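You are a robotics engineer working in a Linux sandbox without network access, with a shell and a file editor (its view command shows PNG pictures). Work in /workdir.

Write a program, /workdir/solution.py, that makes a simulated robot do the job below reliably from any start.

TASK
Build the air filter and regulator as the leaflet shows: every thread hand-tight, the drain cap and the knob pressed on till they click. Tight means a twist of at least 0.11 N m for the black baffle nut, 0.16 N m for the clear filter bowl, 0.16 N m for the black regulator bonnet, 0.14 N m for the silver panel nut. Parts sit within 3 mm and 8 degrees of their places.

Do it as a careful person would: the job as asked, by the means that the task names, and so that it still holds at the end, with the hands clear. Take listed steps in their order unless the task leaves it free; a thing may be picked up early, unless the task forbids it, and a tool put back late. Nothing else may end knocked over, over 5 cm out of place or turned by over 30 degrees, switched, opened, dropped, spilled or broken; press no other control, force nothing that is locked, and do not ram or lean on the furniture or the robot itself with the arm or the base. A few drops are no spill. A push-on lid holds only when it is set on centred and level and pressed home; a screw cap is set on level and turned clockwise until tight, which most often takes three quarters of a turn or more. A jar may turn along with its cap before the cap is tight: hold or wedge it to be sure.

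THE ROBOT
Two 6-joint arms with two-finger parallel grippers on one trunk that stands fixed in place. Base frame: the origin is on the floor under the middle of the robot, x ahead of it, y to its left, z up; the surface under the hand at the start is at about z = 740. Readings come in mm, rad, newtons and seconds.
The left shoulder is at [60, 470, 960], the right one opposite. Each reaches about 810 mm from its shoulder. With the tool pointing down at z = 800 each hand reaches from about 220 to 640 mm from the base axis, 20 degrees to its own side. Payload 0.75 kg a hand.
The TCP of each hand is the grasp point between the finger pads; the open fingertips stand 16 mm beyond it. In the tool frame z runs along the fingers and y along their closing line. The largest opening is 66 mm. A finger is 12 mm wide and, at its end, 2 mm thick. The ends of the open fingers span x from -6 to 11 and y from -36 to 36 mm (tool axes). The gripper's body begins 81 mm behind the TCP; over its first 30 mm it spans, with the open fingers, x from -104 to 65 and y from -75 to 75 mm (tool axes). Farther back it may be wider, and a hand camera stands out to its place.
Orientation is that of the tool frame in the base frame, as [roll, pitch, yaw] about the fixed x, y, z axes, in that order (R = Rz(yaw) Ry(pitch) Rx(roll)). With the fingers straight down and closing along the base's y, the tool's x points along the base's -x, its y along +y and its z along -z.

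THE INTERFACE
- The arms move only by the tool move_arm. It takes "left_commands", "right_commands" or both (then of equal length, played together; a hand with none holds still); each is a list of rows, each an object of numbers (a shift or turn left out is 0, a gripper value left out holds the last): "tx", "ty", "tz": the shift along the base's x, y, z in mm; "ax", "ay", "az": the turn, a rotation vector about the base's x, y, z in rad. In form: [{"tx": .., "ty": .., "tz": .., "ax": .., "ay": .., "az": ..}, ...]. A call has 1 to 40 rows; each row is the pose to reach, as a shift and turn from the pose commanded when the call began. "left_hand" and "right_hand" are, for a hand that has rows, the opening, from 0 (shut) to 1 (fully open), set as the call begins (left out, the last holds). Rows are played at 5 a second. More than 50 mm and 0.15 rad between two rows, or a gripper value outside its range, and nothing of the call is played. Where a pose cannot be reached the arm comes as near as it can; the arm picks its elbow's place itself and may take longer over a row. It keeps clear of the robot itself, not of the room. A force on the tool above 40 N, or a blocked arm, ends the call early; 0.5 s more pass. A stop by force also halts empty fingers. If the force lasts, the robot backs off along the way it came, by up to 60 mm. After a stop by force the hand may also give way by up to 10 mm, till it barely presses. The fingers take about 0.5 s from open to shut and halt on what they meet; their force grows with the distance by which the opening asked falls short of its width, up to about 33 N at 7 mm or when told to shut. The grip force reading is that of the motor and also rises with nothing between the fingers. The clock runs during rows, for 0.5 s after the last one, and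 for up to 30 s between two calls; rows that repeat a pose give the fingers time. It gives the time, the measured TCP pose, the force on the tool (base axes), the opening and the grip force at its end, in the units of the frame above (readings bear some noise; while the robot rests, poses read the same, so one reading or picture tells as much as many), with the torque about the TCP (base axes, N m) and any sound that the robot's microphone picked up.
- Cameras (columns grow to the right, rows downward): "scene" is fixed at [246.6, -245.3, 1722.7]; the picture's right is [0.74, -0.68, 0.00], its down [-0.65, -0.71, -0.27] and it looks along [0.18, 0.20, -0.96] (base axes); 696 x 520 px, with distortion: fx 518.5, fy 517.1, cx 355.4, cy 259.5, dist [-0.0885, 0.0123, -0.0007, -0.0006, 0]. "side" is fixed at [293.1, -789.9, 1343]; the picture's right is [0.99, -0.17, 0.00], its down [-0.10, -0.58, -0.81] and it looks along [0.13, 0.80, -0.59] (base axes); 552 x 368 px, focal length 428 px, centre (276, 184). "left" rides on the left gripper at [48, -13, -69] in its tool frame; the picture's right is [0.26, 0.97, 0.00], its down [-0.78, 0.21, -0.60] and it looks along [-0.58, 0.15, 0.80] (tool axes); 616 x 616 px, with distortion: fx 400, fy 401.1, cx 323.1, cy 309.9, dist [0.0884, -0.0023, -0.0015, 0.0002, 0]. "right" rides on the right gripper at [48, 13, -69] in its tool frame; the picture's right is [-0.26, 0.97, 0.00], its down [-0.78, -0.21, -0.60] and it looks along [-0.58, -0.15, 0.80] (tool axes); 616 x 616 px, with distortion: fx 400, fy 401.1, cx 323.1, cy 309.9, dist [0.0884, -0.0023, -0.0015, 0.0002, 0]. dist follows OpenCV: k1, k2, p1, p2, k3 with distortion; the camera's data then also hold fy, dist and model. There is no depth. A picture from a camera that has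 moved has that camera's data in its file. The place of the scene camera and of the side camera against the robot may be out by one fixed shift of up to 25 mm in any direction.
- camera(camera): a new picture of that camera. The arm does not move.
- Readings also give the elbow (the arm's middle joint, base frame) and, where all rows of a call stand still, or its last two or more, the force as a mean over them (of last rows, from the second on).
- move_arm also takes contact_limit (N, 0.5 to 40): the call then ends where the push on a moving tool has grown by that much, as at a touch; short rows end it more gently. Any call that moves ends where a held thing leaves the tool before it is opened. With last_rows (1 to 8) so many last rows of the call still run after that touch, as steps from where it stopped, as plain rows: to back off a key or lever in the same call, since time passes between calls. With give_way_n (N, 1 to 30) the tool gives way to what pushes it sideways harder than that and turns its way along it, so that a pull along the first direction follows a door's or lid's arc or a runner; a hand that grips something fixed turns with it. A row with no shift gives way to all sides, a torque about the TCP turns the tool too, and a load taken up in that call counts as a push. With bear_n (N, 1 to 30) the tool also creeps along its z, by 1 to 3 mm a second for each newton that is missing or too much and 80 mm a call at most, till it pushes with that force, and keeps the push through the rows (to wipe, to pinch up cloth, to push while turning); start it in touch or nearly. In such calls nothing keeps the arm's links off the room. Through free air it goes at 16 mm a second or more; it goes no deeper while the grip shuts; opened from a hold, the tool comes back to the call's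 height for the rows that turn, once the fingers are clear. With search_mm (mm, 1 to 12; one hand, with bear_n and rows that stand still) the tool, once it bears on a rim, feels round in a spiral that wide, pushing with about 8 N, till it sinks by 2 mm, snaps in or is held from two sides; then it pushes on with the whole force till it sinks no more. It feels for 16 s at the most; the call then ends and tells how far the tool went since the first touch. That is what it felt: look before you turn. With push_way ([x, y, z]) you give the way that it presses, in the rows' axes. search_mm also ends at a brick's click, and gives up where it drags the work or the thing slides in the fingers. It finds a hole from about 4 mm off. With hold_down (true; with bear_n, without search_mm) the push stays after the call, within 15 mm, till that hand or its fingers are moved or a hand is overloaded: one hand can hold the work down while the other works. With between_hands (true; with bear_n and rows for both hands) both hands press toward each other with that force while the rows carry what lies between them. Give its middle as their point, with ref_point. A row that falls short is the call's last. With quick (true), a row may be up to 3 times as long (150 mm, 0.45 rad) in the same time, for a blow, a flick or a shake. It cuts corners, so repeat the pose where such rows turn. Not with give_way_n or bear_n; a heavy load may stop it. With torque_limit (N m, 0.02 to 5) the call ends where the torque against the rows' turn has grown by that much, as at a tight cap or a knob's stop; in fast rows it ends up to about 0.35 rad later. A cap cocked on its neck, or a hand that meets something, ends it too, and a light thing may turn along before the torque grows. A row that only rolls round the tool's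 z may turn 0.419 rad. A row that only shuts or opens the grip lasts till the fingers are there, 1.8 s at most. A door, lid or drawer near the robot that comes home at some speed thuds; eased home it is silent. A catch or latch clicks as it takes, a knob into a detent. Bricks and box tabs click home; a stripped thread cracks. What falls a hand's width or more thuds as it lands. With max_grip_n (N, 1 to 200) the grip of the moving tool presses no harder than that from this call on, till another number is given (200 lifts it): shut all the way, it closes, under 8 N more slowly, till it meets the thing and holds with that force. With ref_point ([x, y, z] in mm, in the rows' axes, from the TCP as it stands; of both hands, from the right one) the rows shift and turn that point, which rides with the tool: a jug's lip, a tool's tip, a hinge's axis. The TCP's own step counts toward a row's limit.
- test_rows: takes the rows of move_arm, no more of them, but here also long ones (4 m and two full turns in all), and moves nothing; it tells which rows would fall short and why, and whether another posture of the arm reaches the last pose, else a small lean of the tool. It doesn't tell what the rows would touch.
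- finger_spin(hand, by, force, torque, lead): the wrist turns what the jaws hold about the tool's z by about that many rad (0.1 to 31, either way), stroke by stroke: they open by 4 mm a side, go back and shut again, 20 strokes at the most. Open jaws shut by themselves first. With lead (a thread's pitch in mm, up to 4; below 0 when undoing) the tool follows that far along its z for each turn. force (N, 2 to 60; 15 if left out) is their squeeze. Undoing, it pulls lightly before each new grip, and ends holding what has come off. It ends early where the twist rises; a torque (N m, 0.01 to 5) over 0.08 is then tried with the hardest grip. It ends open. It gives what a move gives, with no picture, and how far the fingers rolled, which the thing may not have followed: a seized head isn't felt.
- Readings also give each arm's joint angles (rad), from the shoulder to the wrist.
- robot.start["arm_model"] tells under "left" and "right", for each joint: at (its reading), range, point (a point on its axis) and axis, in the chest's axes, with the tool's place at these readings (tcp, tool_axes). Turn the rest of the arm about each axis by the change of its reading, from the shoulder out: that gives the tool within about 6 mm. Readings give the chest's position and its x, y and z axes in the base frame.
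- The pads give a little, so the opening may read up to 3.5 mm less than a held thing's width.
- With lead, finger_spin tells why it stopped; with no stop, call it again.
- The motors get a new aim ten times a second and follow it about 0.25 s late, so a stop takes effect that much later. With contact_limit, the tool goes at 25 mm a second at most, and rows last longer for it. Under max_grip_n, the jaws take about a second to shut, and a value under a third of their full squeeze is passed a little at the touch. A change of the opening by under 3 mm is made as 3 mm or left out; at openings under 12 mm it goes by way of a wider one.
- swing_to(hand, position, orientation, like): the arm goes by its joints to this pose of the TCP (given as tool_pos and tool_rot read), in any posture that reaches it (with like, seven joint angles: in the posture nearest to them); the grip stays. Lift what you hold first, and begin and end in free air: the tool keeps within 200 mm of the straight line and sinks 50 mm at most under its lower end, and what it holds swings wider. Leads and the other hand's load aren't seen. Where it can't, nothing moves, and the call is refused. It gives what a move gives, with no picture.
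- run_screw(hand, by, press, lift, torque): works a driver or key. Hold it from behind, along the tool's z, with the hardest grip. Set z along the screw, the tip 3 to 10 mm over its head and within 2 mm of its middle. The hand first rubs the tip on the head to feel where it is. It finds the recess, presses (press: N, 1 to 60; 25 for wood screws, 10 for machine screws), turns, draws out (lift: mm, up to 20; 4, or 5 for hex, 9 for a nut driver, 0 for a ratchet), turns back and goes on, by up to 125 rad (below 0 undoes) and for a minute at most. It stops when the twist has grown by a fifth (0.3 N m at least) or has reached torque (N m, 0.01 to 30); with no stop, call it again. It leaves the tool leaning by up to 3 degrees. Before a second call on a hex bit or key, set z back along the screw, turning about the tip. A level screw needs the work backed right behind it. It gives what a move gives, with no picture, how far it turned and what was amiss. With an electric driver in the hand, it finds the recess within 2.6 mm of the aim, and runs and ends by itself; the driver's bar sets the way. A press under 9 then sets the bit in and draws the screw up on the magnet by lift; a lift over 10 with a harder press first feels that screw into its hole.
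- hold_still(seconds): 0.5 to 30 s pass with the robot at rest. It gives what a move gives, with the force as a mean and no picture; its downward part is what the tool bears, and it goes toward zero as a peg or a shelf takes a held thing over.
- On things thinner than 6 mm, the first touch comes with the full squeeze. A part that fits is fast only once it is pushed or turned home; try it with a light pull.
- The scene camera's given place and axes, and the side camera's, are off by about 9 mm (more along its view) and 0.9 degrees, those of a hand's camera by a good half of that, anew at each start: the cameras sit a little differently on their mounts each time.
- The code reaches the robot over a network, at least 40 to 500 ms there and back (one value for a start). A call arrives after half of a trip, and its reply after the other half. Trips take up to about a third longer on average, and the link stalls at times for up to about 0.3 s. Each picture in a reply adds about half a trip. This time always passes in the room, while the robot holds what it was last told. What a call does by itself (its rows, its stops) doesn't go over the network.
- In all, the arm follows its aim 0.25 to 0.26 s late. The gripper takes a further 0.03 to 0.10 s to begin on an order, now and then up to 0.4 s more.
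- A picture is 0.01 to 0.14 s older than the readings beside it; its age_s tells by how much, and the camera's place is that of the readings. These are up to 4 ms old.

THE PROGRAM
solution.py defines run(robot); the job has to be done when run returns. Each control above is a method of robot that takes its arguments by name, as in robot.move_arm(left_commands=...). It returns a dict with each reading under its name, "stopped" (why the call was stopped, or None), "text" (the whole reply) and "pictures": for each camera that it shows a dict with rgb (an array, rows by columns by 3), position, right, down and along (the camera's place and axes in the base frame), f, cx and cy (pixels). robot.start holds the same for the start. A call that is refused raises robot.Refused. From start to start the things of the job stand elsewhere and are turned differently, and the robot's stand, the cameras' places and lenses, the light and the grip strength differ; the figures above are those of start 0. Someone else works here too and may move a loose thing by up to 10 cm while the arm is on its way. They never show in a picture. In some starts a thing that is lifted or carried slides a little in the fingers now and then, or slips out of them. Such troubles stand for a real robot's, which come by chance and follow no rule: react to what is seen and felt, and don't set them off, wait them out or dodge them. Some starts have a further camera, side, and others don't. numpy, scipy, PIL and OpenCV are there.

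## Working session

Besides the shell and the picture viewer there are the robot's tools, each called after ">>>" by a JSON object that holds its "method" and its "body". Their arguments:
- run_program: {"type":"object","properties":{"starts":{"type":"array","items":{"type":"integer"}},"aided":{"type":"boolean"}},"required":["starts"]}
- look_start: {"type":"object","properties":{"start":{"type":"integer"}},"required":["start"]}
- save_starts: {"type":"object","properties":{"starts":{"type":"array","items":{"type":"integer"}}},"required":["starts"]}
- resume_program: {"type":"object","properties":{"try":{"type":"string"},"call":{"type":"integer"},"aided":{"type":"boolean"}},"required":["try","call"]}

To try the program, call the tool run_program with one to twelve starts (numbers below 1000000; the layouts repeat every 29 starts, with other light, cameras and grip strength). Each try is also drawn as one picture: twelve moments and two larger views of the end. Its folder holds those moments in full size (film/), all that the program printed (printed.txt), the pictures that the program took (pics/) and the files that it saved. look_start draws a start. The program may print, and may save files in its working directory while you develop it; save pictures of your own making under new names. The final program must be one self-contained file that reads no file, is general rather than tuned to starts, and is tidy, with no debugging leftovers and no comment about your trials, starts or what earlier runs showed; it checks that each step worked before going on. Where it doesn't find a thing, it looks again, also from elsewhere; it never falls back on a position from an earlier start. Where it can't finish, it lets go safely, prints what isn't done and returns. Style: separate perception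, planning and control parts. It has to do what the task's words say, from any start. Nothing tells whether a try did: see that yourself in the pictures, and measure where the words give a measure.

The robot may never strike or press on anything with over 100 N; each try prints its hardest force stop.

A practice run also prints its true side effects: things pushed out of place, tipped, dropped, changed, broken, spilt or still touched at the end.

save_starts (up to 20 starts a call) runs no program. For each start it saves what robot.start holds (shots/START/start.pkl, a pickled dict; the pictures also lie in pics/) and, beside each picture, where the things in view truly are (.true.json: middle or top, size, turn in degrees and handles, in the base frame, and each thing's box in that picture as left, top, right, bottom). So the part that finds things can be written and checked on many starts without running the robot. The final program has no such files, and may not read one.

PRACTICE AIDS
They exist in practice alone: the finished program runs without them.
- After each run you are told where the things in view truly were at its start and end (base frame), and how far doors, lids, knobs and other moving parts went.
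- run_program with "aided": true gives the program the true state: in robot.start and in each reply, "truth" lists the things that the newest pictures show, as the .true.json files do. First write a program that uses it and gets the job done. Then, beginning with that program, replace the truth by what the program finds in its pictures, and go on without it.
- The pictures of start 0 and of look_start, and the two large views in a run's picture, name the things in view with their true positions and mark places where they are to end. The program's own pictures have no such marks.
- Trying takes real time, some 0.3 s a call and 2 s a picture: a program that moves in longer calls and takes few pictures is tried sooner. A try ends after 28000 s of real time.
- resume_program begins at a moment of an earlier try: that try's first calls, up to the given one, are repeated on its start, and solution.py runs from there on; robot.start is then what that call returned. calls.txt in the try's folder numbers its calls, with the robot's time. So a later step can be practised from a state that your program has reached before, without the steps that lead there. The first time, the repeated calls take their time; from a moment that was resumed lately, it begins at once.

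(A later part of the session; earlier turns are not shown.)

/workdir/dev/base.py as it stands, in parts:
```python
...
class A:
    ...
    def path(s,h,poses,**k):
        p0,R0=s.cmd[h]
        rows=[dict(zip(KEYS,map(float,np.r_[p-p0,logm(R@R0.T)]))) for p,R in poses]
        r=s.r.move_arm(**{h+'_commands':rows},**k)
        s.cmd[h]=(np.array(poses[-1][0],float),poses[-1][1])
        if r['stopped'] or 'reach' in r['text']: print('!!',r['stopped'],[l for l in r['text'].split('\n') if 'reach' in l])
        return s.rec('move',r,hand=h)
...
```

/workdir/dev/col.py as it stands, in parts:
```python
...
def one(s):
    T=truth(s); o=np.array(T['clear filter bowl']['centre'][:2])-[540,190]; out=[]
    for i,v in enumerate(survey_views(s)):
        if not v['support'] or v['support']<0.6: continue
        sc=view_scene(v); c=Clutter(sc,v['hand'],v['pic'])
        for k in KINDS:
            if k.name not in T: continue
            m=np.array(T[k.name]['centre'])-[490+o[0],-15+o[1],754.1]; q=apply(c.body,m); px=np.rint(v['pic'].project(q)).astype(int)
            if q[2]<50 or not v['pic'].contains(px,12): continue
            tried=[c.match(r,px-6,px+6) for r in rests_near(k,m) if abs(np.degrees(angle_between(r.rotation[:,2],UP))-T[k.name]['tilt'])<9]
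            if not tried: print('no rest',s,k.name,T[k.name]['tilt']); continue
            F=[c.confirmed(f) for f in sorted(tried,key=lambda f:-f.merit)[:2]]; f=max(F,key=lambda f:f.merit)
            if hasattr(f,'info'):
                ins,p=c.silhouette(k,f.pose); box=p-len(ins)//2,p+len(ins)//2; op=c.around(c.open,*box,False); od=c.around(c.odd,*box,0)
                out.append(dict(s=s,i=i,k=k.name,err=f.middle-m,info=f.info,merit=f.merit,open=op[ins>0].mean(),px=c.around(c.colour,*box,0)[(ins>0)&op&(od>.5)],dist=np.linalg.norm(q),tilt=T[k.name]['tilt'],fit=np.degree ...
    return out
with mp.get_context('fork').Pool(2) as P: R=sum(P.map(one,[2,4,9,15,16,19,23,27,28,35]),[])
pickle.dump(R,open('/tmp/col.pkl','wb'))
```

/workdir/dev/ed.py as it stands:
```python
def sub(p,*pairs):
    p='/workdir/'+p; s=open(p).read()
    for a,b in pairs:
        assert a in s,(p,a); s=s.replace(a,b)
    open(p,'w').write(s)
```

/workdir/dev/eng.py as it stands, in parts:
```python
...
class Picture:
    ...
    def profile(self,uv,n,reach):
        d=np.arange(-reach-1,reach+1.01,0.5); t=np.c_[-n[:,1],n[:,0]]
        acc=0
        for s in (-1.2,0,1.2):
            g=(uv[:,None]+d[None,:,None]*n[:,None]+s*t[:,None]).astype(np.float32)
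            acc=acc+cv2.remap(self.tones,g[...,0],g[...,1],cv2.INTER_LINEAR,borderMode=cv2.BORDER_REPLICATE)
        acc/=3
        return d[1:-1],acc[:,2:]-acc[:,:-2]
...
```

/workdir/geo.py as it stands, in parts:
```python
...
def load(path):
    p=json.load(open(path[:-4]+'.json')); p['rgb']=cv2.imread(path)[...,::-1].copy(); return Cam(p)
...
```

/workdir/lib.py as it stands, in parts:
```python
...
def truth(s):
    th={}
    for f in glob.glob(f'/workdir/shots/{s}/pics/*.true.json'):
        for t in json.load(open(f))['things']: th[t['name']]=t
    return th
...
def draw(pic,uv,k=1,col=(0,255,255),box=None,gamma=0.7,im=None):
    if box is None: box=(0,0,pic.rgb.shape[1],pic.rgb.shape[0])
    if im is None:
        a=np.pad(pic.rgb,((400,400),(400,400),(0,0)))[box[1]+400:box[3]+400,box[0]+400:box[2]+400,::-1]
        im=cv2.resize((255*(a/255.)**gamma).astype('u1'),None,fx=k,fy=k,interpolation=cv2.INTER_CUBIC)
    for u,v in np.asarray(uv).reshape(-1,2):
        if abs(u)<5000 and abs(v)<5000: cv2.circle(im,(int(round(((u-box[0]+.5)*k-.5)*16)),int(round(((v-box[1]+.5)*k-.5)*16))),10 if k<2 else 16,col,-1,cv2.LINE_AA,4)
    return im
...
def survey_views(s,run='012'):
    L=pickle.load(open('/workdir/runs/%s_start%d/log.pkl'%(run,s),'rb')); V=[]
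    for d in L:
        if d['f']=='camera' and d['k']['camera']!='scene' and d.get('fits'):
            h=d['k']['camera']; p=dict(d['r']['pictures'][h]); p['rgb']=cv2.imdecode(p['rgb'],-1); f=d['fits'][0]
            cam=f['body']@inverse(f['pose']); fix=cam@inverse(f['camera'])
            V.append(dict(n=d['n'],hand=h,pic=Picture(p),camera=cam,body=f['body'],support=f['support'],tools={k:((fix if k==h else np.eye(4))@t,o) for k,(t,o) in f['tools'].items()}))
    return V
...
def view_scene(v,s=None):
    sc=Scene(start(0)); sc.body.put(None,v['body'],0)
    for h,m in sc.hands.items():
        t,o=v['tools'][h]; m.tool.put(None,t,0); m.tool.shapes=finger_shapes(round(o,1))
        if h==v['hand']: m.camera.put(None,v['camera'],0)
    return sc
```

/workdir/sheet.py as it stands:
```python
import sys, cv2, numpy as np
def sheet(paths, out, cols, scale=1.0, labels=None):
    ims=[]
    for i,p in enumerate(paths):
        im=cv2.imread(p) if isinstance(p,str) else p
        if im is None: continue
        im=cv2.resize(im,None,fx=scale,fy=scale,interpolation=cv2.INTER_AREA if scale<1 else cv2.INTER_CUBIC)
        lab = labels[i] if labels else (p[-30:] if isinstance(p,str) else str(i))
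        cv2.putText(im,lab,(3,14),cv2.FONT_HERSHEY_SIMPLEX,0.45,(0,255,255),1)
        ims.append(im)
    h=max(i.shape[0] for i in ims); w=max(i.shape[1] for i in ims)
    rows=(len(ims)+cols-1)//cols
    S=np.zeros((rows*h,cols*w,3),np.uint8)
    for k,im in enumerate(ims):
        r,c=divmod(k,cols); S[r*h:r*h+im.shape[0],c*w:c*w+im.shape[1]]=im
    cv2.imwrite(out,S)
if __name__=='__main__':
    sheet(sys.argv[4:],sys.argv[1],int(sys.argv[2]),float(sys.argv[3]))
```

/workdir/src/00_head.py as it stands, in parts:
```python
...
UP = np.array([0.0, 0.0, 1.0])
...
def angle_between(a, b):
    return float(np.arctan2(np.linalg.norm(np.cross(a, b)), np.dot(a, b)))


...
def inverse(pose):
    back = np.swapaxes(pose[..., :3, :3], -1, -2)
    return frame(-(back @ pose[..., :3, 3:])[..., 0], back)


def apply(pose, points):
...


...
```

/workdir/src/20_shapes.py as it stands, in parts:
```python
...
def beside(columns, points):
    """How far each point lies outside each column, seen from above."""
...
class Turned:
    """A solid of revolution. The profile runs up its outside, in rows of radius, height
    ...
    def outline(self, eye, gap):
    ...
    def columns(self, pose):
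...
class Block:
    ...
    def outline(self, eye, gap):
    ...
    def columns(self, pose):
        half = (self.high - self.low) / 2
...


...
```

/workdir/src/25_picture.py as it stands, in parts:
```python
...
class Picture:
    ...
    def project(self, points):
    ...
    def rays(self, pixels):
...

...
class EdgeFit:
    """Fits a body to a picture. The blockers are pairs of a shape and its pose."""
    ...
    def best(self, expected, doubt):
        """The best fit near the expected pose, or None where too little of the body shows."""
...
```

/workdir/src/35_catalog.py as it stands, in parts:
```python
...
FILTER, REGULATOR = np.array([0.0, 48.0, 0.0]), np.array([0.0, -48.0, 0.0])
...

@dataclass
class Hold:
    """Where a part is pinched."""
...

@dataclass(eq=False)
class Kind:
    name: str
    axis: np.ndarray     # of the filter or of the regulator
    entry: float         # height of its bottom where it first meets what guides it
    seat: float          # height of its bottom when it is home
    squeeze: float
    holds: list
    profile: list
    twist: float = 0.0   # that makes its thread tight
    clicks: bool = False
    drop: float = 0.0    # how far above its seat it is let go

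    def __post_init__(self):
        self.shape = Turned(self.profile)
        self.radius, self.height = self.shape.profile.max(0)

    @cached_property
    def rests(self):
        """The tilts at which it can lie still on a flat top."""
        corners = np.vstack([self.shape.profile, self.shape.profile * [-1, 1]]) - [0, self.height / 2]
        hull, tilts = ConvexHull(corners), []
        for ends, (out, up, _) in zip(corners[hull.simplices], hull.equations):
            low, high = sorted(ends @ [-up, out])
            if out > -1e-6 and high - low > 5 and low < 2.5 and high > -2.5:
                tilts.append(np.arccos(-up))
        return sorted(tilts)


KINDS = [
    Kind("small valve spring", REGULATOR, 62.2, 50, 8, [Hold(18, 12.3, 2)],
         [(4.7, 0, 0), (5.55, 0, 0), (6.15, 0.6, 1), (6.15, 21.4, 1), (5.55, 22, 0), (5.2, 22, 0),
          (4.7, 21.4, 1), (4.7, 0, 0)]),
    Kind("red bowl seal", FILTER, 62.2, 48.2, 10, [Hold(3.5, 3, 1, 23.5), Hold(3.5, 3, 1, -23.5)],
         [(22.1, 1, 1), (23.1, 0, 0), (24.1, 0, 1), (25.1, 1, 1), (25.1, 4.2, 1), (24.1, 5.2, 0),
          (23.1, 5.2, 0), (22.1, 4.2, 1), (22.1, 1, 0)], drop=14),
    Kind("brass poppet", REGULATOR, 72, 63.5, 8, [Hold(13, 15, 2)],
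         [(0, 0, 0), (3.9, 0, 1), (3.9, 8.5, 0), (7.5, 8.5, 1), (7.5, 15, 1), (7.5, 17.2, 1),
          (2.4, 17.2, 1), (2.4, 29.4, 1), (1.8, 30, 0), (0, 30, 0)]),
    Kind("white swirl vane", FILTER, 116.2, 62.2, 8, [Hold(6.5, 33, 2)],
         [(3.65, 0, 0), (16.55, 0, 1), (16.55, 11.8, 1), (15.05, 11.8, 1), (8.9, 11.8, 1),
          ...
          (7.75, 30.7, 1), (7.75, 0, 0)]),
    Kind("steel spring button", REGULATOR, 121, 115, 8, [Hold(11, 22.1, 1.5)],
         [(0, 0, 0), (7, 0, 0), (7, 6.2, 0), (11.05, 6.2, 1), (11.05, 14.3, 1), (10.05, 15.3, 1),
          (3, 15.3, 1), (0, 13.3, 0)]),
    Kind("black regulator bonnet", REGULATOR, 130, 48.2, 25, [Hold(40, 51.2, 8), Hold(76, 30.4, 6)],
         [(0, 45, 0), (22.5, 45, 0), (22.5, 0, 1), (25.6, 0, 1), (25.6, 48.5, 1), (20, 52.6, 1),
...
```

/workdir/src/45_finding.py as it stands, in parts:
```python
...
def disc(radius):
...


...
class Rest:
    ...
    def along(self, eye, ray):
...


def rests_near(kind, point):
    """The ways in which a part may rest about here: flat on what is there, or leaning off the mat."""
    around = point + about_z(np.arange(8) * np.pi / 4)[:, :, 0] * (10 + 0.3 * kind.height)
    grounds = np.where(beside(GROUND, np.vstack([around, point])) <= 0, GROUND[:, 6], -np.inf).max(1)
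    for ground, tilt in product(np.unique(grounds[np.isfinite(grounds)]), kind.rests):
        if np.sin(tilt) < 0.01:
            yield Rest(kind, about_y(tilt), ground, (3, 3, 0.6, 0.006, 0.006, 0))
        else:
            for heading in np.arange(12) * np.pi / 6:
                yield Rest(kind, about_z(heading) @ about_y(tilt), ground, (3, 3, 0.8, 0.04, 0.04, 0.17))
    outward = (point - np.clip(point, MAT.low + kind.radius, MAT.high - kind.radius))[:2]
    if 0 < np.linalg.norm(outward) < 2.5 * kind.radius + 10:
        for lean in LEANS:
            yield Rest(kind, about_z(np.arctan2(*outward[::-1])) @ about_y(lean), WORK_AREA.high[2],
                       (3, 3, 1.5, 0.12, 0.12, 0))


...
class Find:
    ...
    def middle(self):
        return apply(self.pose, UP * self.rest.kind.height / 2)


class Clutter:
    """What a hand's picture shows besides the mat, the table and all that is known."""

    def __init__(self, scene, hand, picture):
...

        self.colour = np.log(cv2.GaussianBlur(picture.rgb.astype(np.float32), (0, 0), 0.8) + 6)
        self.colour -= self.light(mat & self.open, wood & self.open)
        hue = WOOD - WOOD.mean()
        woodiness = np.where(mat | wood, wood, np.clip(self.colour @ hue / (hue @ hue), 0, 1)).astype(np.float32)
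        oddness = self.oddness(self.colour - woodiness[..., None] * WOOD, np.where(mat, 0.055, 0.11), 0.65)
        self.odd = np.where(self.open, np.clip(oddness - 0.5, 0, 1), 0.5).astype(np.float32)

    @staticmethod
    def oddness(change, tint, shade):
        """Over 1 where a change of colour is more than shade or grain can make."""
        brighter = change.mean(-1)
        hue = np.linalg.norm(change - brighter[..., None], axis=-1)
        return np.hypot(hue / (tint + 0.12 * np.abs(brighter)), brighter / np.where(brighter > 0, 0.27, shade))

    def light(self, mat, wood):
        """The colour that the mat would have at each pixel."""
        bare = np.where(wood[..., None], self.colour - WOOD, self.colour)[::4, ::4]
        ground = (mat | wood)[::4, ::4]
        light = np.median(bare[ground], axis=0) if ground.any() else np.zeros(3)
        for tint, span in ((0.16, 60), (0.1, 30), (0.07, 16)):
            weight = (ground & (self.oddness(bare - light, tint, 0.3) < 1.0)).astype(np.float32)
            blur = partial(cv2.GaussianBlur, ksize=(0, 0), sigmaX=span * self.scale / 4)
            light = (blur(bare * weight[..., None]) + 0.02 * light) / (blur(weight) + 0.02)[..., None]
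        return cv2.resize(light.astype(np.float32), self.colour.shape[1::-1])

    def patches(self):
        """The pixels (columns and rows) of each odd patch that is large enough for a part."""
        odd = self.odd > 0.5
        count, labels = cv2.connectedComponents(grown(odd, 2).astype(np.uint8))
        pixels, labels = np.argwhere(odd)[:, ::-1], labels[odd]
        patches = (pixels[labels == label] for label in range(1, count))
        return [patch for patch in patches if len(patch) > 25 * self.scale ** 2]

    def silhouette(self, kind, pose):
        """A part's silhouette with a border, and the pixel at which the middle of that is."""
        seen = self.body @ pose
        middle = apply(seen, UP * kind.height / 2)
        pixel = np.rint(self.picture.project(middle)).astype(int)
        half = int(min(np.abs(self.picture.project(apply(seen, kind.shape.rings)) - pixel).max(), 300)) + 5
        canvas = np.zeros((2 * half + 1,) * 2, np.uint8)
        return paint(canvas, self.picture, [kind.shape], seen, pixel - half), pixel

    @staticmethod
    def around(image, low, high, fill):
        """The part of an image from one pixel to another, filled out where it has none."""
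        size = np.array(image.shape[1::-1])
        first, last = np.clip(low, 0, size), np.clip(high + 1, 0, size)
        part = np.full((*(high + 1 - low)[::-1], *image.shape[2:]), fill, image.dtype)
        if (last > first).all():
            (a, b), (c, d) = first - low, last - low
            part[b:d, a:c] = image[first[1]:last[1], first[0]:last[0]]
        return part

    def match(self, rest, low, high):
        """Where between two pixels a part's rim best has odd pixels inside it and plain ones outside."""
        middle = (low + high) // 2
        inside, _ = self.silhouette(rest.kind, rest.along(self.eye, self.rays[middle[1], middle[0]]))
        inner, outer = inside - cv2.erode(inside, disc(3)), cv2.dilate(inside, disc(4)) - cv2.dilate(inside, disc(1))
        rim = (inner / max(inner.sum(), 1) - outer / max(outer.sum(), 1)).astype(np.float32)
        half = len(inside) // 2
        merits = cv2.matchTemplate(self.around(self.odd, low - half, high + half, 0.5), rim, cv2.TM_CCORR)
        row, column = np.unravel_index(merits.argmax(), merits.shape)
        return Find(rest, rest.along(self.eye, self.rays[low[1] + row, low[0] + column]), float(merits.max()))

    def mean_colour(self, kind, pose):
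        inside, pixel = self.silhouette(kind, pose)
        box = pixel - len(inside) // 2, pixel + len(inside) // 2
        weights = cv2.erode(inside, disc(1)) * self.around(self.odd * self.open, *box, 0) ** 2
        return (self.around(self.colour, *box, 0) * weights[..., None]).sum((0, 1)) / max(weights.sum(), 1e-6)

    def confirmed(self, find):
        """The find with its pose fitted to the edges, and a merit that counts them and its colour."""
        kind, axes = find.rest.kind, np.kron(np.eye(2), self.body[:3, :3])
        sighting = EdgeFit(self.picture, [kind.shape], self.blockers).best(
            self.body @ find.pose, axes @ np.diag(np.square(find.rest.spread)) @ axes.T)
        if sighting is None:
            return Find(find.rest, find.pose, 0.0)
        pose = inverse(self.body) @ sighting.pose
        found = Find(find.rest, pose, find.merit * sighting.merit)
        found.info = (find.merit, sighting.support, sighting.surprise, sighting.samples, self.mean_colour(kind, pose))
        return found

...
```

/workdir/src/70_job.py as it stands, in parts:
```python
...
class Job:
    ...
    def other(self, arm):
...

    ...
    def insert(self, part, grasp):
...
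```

```bash
cd /workdir && python3 - <<'EOF'
from lib import *
R=pickle.load(open('/tmp/col.pkl','rb'))
for x in R:
    if x['k'] in('red bowl seal',) : print(x['s'],x['i'],np.round(x['info'][:4],2),x['info'][4],round(x['open'],2),x['err'])
ims=[];lab=[]
for x in R:
    if x['k']=='black regulator bonnet' and x['open']>0.6 and x['s'] in (2,15,19,23,27) or x['k']=='steel spring button' and x['s'] in (2,9) and x['open']>.8 or x['k']=='small valve spring' and x['s'] in (4,) and x['open']>.8:
        v=survey_views(x['s'])[x['i']]; sc=view_scene(v); c=Clutter(sc,v['hand'],v['pic']); k=next(k for k in KINDS if k.name==x['k'])
        T=truth(x['s']); o=np.array(T['clear filter bowl']['centre'][:2])-[540,190]; m=np.array(T[k.name]['centre'])-[490+o[0],-15+o[1],754.1]; px=np.rint(v['pic'].project(apply(c.body,m))).astype(int)
        tried=[c.match(r,px-6,px+6) for r in rests_near(k,m) if abs(np.degrees(angle_between(r.rotation[:,2],UP))-T[k.name]['tilt'])<9]
        f=max([c.confirmed(f) for f in sorted(tried,key=lambda f:-f.merit)[:2]],key=lambda f:f.merit)
        h=80 if 'bonnet' in k.name else 32; box=(px[0]-h,px[1]-h,px[0]+h,px[1]+h); P=c.body@f.pose
        im=draw(v['pic'],v['pic'].project(apply(P,EdgeFit(v['pic'],[k.shape],c.blockers).outline(P)[:,0])),160//h,(0,0,255),box)
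        od=cv2.resize((c.around(c.odd,px-h,px+h-1,0)*255).astype('u1'),(320,320),interpolation=cv2.INTER_NEAREST)
        ims.append(np.hstack([im,od[...,None].repeat(3,2)])); lab.append('%d/%d %.2f %.2f'%(x['s'],x['i'],*f.info[:2]))
sheet(ims[:15],'v/a.png',3,1.0,lab)
EOF
```

```text
2 3 [  0.65   0.78   0.04 106.  ] [ 0.23 -0.2  -0.32] 0.54 [-0.08 -0.49  0.63]
2 4 [  0.63   0.85   0.53 108.  ] [ 0.18 -0.22 -0.32] 0.58 [0.32 1.24 0.34]
2 6 [ 0.54  0.73  0.24 65.  ] [ 0.27 -0.16 -0.27] 0.44 [-0.05 -0.32  0.65]
2 9 [  0.64   0.77   0.02 104.  ] [ 0.26 -0.18 -0.29] 0.54 [-0.25 -0.23  0.66]
4 3 [  0.66   0.77   0.04 107.  ] [ 0.24 -0.19 -0.32] 0.55 [-0.02 -0.42  0.6 ]
4 4 [  0.62   0.83   0.24 107.  ] [ 0.19 -0.22 -0.33] 0.58 [0.26 1.23 0.46]
4 9 [  0.66   0.77   0.13 111.  ] [ 0.27 -0.15 -0.26] 0.58 [ 0.16 -0.32  0.49]
9 3 [  0.66   0.83   0.11 107.  ] [ 0.18 -0.23 -0.35] 0.54 [0.02 0.01 0.54]
9 4 [  0.68   0.83   0.39 107.  ] [ 0.16 -0.23 -0.33] 0.58 [0.71 1.92 0.37]
9 9 [  0.65   0.8    0.15 110.  ] [ 0.2  -0.21 -0.32] 0.57 [-0.08 -0.25  0.48]
15 3 [  0.67   0.8    0.15 106.  ] [ 0.18 -0.23 -0.35] 0.54 [-0.1  -0.36  0.5 ]
15 4 [  0.59   0.9    0.07 102.  ] [ 0.15 -0.22 -0.33] 0.58 [-0.43  0.39  0.6 ]
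15 9 [  0.66   0.81   0.13 110.  ] [ 0.2  -0.2  -0.31] 0.57 [-0.01  0.    0.49]
16 3 [  0.59   0.72   0.4  118.  ] [ 0.24 -0.2  -0.33] 0.6 [-0.22 -0.51  0.37]
16 4 [  0.53   0.61   0.3  109.  ] [ 0.15 -0.28 -0.41] 0.58 [0.49 1.72 0.39]
16 9 [  0.56   0.72   0.2  110.  ] [ 0.29 -0.14 -0.27] 0.58 [-0.48 -0.7   0.47]
19 3 [  0.65   0.78   0.04 106.  ] [ 0.25 -0.17 -0.29] 0.54 [-0.21 -0.34  0.65]
19 4 [  0.63   0.75   0.19 108.  ] [ 0.21 -0.19 -0.29] 0.58 [1.2  1.51 0.45]
19 6 [ 0.55  0.71  0.15 67.  ] [ 0.31 -0.11 -0.22] 0.45 [-0.07 -0.13  0.6 ]
19 9 [  0.63   0.77   0.08 110.  ] [ 0.27 -0.15 -0.27] 0.57 [-0.09 -0.22  0.59]
23 3 [  0.7    0.76   0.12 110.  ] [ 0.25 -0.17 -0.28] 0.57 [-0.17 -0.35  0.5 ]
23 4 [  0.67   0.84   0.44 109.  ] [ 0.16 -0.24 -0.36] 0.57 [0.19 1.29 0.34]
23 9 [  0.68   0.76   0.14 110.  ] [ 0.24 -0.17 -0.29] 0.58 [ 0.04 -0.37  0.48]
27 3 [  0.59   0.72   0.05 109.  ] [ 0.27 -0.13 -0.24] 0.55 [-0.42 -0.72  0.6 ]
27 4 [  0.52   0.54   0.16 109.  ] [ 0.15 -0.22 -0.33] 0.58 [-0.47  0.13  0.48]
27 9 [  0.62   0.73   0.36 107.  ] [ 0.28 -0.13 -0.25] 0.55 [-0.34 -0.63  0.43]
28 3 [  0.65   0.8    0.09 106.  ] [ 0.24 -0.2  -0.34] 0.53 [-0.09 -0.53  0.56]
28 4 [  0.62   0.85   0.11 107.  ] [ 0.2  -0.2  -0.32] 0.58 [-0.22  0.67  0.55]
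28 6 [ 0.61  0.83  0.3  76.  ] [ 0.24 -0.23 -0.35] 0.49 [ 0.   -0.17  0.52]
28 9 [  0.65   0.82   0.07 106.  ] [ 0.23 -0.21 -0.35] 0.54 [-0.14 -0.06  0.6 ]
35 3 [  0.66   0.86   0.12 108.  ] [ 0.18 -0.24 -0.37] 0.55 [-0.14 -0.2   0.53]
35 4 [  0.69   0.88   0.37 109.  ] [ 0.2  -0.22 -0.34] 0.57 [0.24 1.33 0.35]
35 9 [  0.66   0.83   0.23 105.  ] [ 0.19 -0.24 -0.36] 0.54 [-0.04 -0.02  0.48]
```

View /workdir/v/a.png

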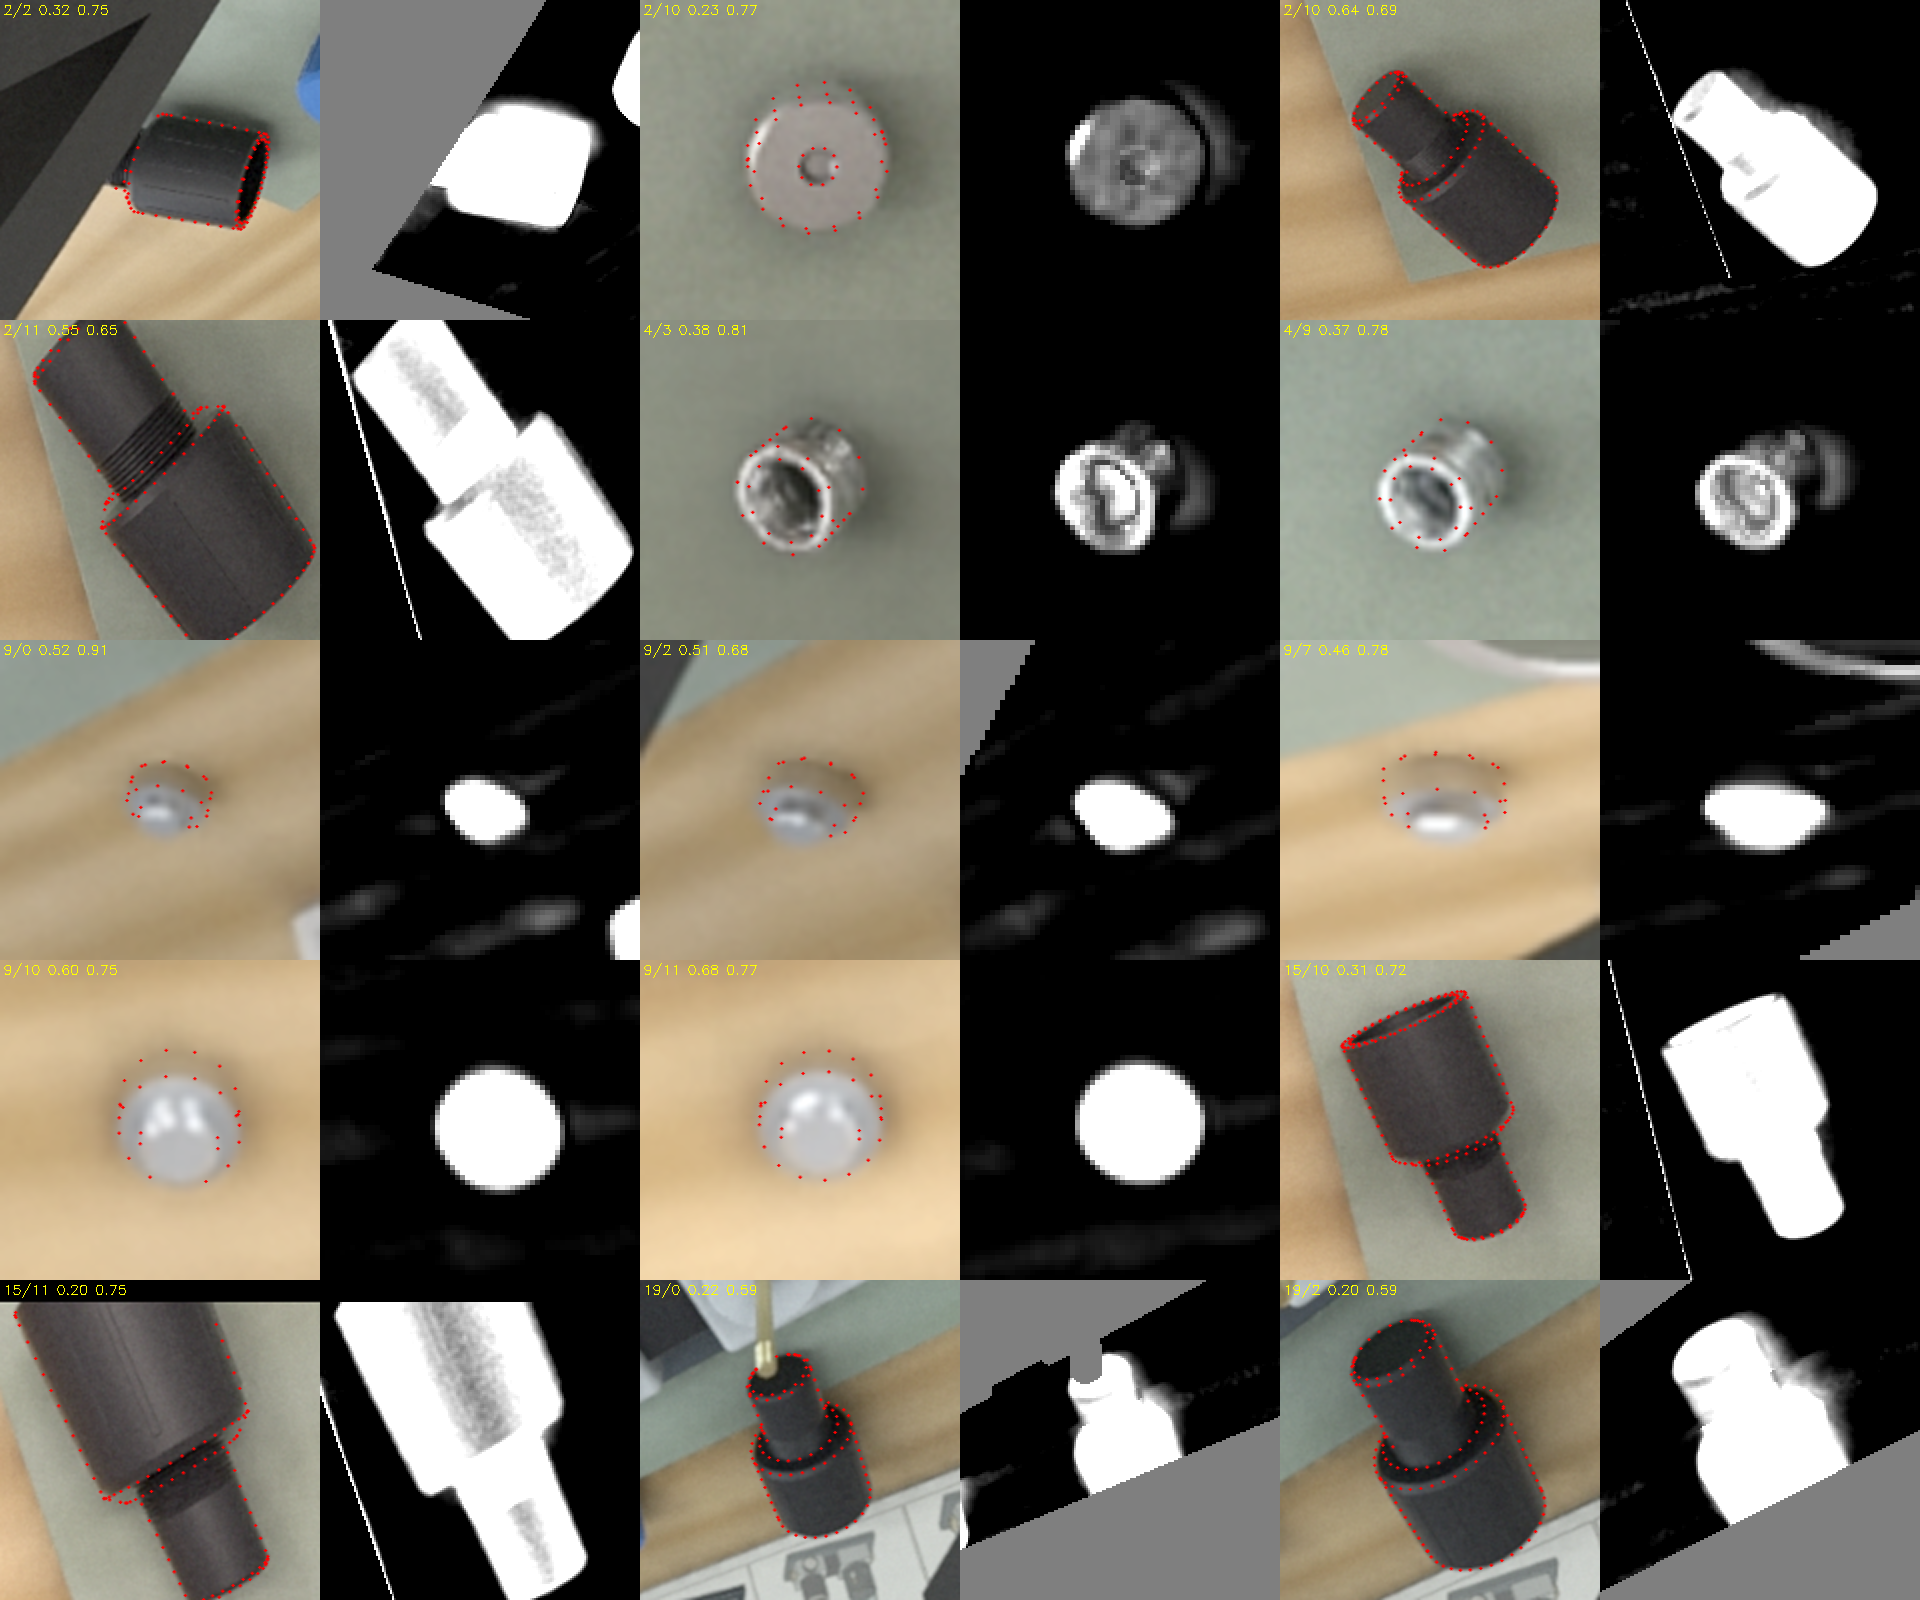

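```bash
cd /workdir && python3 - <<'EOF'
exec(open('dev/ed.py').read())
s=open('src/45_finding.py').read()
a=s.index("    def match(self, rest, low, high):")
s=s[:a]+'''    @staticmethod
    def rims(inside):
        """A band within a silhouette's edge, and one outside it."""
        width = max(3, len(inside) // 30)
        return (inside - cv2.erode(inside, disc(width)),
                cv2.dilate(inside, disc(width + 1)) - cv2.dilate(inside, disc(1)))

    def match(self, rest, low, high):
        """Where between two pixels a part's rim best has odd pixels inside it and plain ones outside."""
        middle = (low + high) // 2
        inside, _ = self.silhouette(rest.kind, rest.along(self.eye, self.rays[middle[1], middle[0]]))
        inner, outer = (band.astype(np.float32) / max(int(band.sum()), 1) for band in self.rims(inside))
        half = len(inside) // 2
        merits = cv2.matchTemplate(self.around(self.odd, low - half, high + half, 0.5), inner - outer, cv2.TM_CCORR)
        row, column = np.unravel_index(merits.argmax(), merits.shape)
        return Find(rest, rest.along(self.eye, self.rays[low[1] + row, low[0] + column]), float(merits.max()))

    def looks_like(self, kind, pose):
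        """How much the pixels in and round a part's silhouette speak for it."""
        inside, pixel = self.silhouette(kind, pose)
        odd, open_, colour = (self.around(image, pixel - len(inside) // 2, pixel + len(inside) // 2, 0)
                              for image in (self.odd, self.open, self.colour))
        inner, outer = (odd[(band > 0) & open_] for band in self.rims(inside))
        weights = cv2.erode(inside, disc(1)) * open_ * odd ** 2
        if min(len(inner), len(outer), weights.sum()) < 8:
            return 0.0
        shown = len(inner) / self.rims(inside)[0].sum()
        return float(np.sqrt(max(inner.mean() - outer.mean(), 0) * shown)
                     * likeness(kind, np.average(colour, (0, 1), weights)))

    def confirmed(self, find):
        """The find with its pose fitted to the edges, and a merit that counts them too."""
        kind, axes = find.rest.kind, np.kron(np.eye(2), self.body[:3, :3])
        sighting = EdgeFit(self.picture, [kind.shape], self.blockers).best(
            self.body @ find.pose, axes @ np.diag(np.square(find.rest.spread)) @ axes.T)
        if sighting is None:
            return Find(find.rest, find.pose, 0.0)
        pose = inverse(self.body) @ sighting.pose
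        edges = max(sighting.merit - 0.4, 0) / 0.45 * (1 - np.exp(-sighting.samples / 25))
        upright = 1.0 if pose[2, 2] > 0.7 else 0.85
        found = Find(find.rest, pose, self.looks_like(kind, pose) * edges * upright)
        found.info = (self.looks_like(kind, pose), sighting.support, sighting.surprise, sighting.samples)
        return found

    def finds(self, kinds):
        for patch, kind in product(self.patches(), kinds):
            low, high = patch.min(0), patch.max(0)
            ray = self.rays[tuple((low + high)[::-1] // 2)]
            point = self.eye + ray * (min(kind.radius, kind.height / 2) - 8 - self.eye[2]) / min(ray[2], -0.05)
            radius = kind.radius * self.picture.focal[0] / np.linalg.norm(point - self.eye)
            if (likeness(kind, self.colour[patch[:, 1], patch[:, 0]]) > 0.2).sum() < 0.45 * radius ** 2:
                continue
            matches = sorted((self.match(rest, low, high) for rest in rests_near(kind, point)),
                             key=lambda find: -find.merit)
            for find in matches[:4]:
                if find.merit > max(0.15, 0.6 * matches[0].merit) and self.looks_like(kind, find.pose) > 0.15:
                    yield self.confirmed(find)


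def sorted_out(finds, least):
    """The best finds such that no part is found twice and no two in the same place."""
    chosen = []
    for find in sorted(finds, key=lambda find: -find.merit):
        if find.merit > least and not any(find.rest.kind is other.rest.kind or find.overlaps(other) for other in chosen):
            chosen.append(find)
    return chosen
'''
s=s.replace('''        return apply(self.pose, UP * self.rest.kind.height / 2)
''','''        return apply(self.pose, UP * self.rest.kind.height / 2)

    def overlaps(self, other):
        mine, theirs = (np.array(find.rest.kind.shape.columns(find.pose)) for find in (self, other))
        return beside(mine, theirs).min() < 0 or beside(theirs, mine).min() < 0
''').replace('''@dataclass
class Rest:''','''def likeness(kind, colours):
    """From 0 to 1, how well colours go with a part."""
    colour = np.array(kind.colour)
    change = colours - colour
    brighter = change.mean(-1)
    hue = np.linalg.norm(change - brighter[..., None], axis=-1) / (0.12 + 0.25 * np.linalg.norm(colour - colour.mean()))
    return np.exp(-(hue ** 2 + (brighter / (0.7 if kind.shiny else 0.4)) ** 2) / 2)


@dataclass
class Rest:''').replace('''            for heading in np.arange(12) * np.pi / 6:
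''','''            count = 18 if kind.height > 50 else 12
            for heading in np.arange(count // 2 if kind.reversible else count) * 2 * np.pi / count:
''')
open('src/45_finding.py','w').write(s)

s=open('src/35_catalog.py').read()
a=s.index('@dataclass(eq=False)\nclass Kind'); 
s=s[:a]+'''@dataclass(eq=False)
class Kind:
    name: str
    axis: np.ndarray     # of the filter or of the regulator
    entry: float         # height of its bottom where it first meets what guides it
    seat: float          # height of its bottom when it is home
    squeeze: float
    holds: list
    colour: tuple        # logarithms of red, green and blue, less those of the mat
    profile: list
    shiny: bool = False
    reversible: bool = False
    twist: float = 0.0   # that makes its thread tight
    clicks: bool = False
    drop: float = 0.0    # how far above its seat it is let go

    def __post_init__(self):
        self.shape = Turned(self.profile)
        self.radius, self.height = self.shape.profile.max(0)

    @cached_property
    def rests(self):
        """The tilts at which it can lie still on a flat top."""
        corners = np.vstack([self.shape.profile, self.shape.profile * [-1, 1]]) - [0, self.height / 2]
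        hull, tilts = ConvexHull(corners), []
        for ends, (out, up, _) in zip(corners[hull.simplices], hull.equations):
            low, high = sorted(ends @ [-up, out])
            if out > -1e-6 and high - low > max(5, 0.3 * self.radius) and low < 1 and high > -1:
                tilts.append(np.arccos(-up))
        return [tilt for tilt in sorted(tilts) if tilt < 2 or not self.reversible]


KINDS = [
    Kind("small valve spring", REGULATOR, 62.2, 50, 8, [Hold(18, 12.3, 2)], (0.07, 0.04, 0.14),
         [(4.7, 0, 0), (5.55, 0, 0), (6.15, 0.6, 1), (6.15, 21.4, 1), (5.55, 22, 0), (5.2, 22, 0),
          (4.7, 21.4, 1), (4.7, 0, 0)], shiny=True, reversible=True),
    Kind("red bowl seal", FILTER, 62.2, 48.2, 10, [Hold(3.5, 3, 1, 23.5), Hold(3.5, 3, 1, -23.5)],
         (0.15, -0.45, -0.55),
         [(22.1, 1, 1), (23.1, 0, 0), (24.1, 0, 1), (25.1, 1, 1), (25.1, 4.2, 1), (24.1, 5.2, 0),
          (23.1, 5.2, 0), (22.1, 4.2, 1), (22.1, 1, 0)], shiny=True, reversible=True, drop=14),
    Kind("brass poppet", REGULATOR, 72, 63.5, 8, [Hold(13, 15, 2)], (-0.45, -0.6, -0.8),
         [(0, 0, 0), (3.9, 0, 1), (3.9, 8.5, 0), (7.5, 8.5, 1), (7.5, 15, 1), (7.5, 17.2, 1),
          (2.4, 17.2, 1), (2.4, 29.4, 1), (1.8, 30, 0), (0, 30, 0)], shiny=True),
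    Kind("white swirl vane", FILTER, 116.2, 62.2, 8, [Hold(6.5, 33, 2)], (0.33, 0.27, 0.33),
         [(3.65, 0, 0), (16.55, 0, 1), (16.55, 11.8, 1), (15.05, 11.8, 1), (8.9, 11.8, 1),
          (3.65, 11.8, 1), (3.65, 0, 0)], reversible=True),
    Kind("white valve seat", REGULATOR, 93.5, 62.2, 8, [Hold(12, 28.2, 3)], (0.41, 0.35, 0.43),
         [(2.95, 0, 0), (14.1, 0, 1), (14.1, 22.1, 1), (13.2, 23, 1), (2.95, 23, 1), (2.95, 0, 0)]),
    Kind("bronze filter element", FILTER, 116.2, 74.2, 8, [Hold(17, 26, 4)], (0.14, -0.17, -0.61),
         [(3.6, 0, 0), (12, 0, 1), (13, 1, 1), (13, 31.2, 1), (12, 32.2, 1), (4.6, 32.2, 0),
          (3.6, 31.2, 1), (3.6, 0, 0)], reversible=True),
    Kind("black diaphragm", REGULATOR, 93.5, 85.2, 8, [Hold(8.5, 13.8, 1.5)], (-0.3, -0.39, -0.39),
         [(0, 0, 0), (19.35, 0, 1), (19.35, 1.5, 1), (15, 1.5, 1), (15, 3, 1), (6.9, 3, 1),
          (6.9, 12.6, 1), (5.45, 14, 1), (0, 14, 0)], shiny=True),
    Kind("black baffle nut", FILTER, 116.2, 106.2, 15, [Hold(8.5, 22.1, 2)], (-1.34, -1.42, -1.3),
         [(3.3, 0, 0), (17.05, 0, 1), (17.05, 2.5, 1), (11.05, 2.5, 1), (11.05, 14.5, 1),
          (3.3, 14.5, 1), (3.3, 0, 0)], twist=0.11),
    Kind("green main spring", REGULATOR, 100, 89, 8, [Hold(20, 21.6, 4)], (-0.87, -0.45, -0.77),
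         [(7.75, 0, 0), (9.8, 0, 0), (10.8, 1.2, 1), (10.8, 30.7, 1), (9.5, 32, 0), (8.75, 32, 0),
          (7.75, 30.7, 1), (7.75, 0, 0)], reversible=True),
    Kind("steel spring button", REGULATOR, 121, 115, 8, [Hold(11, 22.1, 1.5)], (0.24, 0.18, 0.27),
         [(0, 0, 0), (7, 0, 1), (7, 6.2, 0), (11.05, 6.2, 1), (11.05, 14.3, 1), (10.05, 15.3, 1),
          (3, 15.3, 1), (0, 13.3, 0)], shiny=True),
    Kind("black regulator bonnet", REGULATOR, 130, 48.2, 25, [Hold(40, 51.2, 8), Hold(76, 30.4, 6)],
         (-1.18, -1.27, -1.15),
         [(0, 45, 0), (22.5, 45, 0), (22.5, 0, 1), (25.6, 0, 1), (25.6, 48.5, 1), (20, 52.6, 1),
          (15.5, 52.6, 0), (15.5, 63, 0), (15.2, 63, 0), (15.2, 87.5, 1), (13.7, 89, 1), (0, 89, 0)],
         twist=0.16),
    Kind("clear filter bowl", FILTER, 121, 53, 15, [Hold(58, 50.2, 6)], (-0.15, -0.09, 0.09),
         [(0, 0, 0), (25.1, 0, 1), (25.1, 7.4, 1), (25.1, 70, 0), (22.7, 77.2, 0), (13.8, 83.8, 0),
          (4.45, 85.7, 1), (4.45, 95, 1), (3.45, 96, 1), (1.5, 96, 1), (0, 96, 0)], twist=0.16),
    Kind("silver panel nut", REGULATOR, 137.2, 101, 15, [Hold(5.5, 46.4, 1)], (0.2, 0.08, 0.1),
         [(16.3, 0, 1), (23.2, 0, 1), (23.2, 8.8, 1), (22.35, 9.6, 1), (17.15, 9.6, 1),
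          (16.3, 8.8, 1), (16.3, 0, 0)], shiny=True, reversible=True, twist=0.14),
    Kind("black bowl guard", FILTER, 135, 48.2, 10, [Hold(54, 56.8, 3)], (-0.93, -0.93, -0.89),
         [(25.85, 0, 1), (28.4, 0, 1), (28.4, 60, 1), (25.85, 60, 1), (25.85, 0, 0)], reversible=True),
    Kind("blue adjusting knob", REGULATOR, 137.2, 115, 15, [Hold(17, 42.4, 4)], (-0.96, -0.44, 0.2),
         [(0, 0, 0), (21.1, 0, 1), (21.1, 28, 1), (19, 31, 1), (0, 31, 0)], clicks=True),
    Kind("orange drain cap", FILTER, 149, 139, 15, [Hold(8, 17.4, 2)], (0.37, -0.48, -0.94),
         [(0, 0, 0), (8.6, 0, 1), (8.6, 14, 1), (7.6, 15, 1), (0, 15, 0)], clicks=True),
]
'''
open('src/35_catalog.py','w').write(s)
EOF
cat > dev/find.py <<'EOF'
import sys; sys.path.insert(0,"/workdir")
from lib import *
import multiprocessing as mp
cv2.setNumThreads(1)
def one(s):
    T=truth(s); o=np.array(T['clear filter bowl']['centre'][:2])-[540,190]; F=[]; t0=time.process_time(); out=[]
    for i,v in enumerate(survey_views(s,RUN)):
        if not v['support'] or v['support']<0.6: continue
        c=Clutter(view_scene(v),v['hand'],v['pic'])
        for f in c.finds(KINDS): f.view=i; F.append(f)
    def good(f):
        t=T.get(f.rest.kind.name)
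        if t is None: return None
        m=np.array(t['centre'])-[490+o[0],-15+o[1],754.1]; tl=np.degrees(angle_between(f.pose[:3,2],UP))
        return np.linalg.norm(f.middle-m)<9 and abs(tl-t['tilt'])<12
    C=sorted_out(F,0.05); d=lambda f:'%s v%d %.2f %s tilt %d %s'%(f.rest.kind.name.split()[-1],f.view,f.merit,f.middle.round(),np.degrees(angle_between(f.pose[:3,2],UP)),np.round(f.info,2))
    out.append('== %d  %.0fs n=%d min %.2f missing %s'%(s,time.process_time()-t0,len(F),min(f.merit for f in C if good(f)),[k.name for k in KINDS if k not in [f.rest.kind for f in C]]))
    for f in C:
        if not good(f): out.append('  WRONG '+d(f)+'  true: '+str([d(g) for g in sorted(F,key=lambda g:-g.merit) if g.rest.kind is f.rest.kind and good(g)][:1]))
        else:
            r=[g for g in F if not good(g) and (g.rest.kind is f.rest.kind or g.overlaps(f))]; g=max(r,key=lambda g:g.merit,default=None)
            if g and g.merit>0.85*f.merit: out.append('  close '+d(f)+' | '+d(g))
    return out
RUN=sys.argv[1]
with mp.get_context('fork').Pool(2) as P:
    for o in P.imap(one,[int(a) for a in sys.argv[2:]]): print('\n'.join(o))
EOF
cp dev/find.py /tmp/find_run.py; time python3 /tmp/find_run.py 012 2 4 9 15 16 19 23 27 28 35
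```

```text
multiprocessing.pool.RemoteTraceback: 
"""
Traceback (most recent call last):
  File "/tmp/find_run.py", line 19, in one
    if not good(f): out.append('  WRONG '+d(f)+'  true: '+str([d(g) for g in sorted(F,key=lambda g:-g.merit) if g.rest.kind is f.rest.kind and good(g)][:1]))
                                                               ~^^^
  File "/tmp/find_run.py", line 16, in <lambda>
    C=sorted_out(F,0.05); d=lambda f:'%s v%d %.2f %s tilt %d %s'%(f.rest.kind.name.split()[-1],f.view,f.merit,f.middle.round(),np.degrees(angle_between(f.pose[:3,2],UP)),np.round(f.info,2))
                                                                                                                                                                                   ^^^^^^
AttributeError: 'Find' object has no attribute 'info'
"""

The above exception was the direct cause of the following exception:

Traceback (most recent call last):
  File "/tmp/find_run.py", line 26, in <module>
    for o in P.imap(one,[int(a) for a in sys.argv[2:]]): print('\n'.join(o))
             ~~~~~~^^^^^^^^^^^^^^^^^^^^^^^^^^^^^^^^^^^^
AttributeError: 'Find' object has no attribute 'info'

real	1m13.217s
user	2m22.510s
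sys	0m1.327s
```

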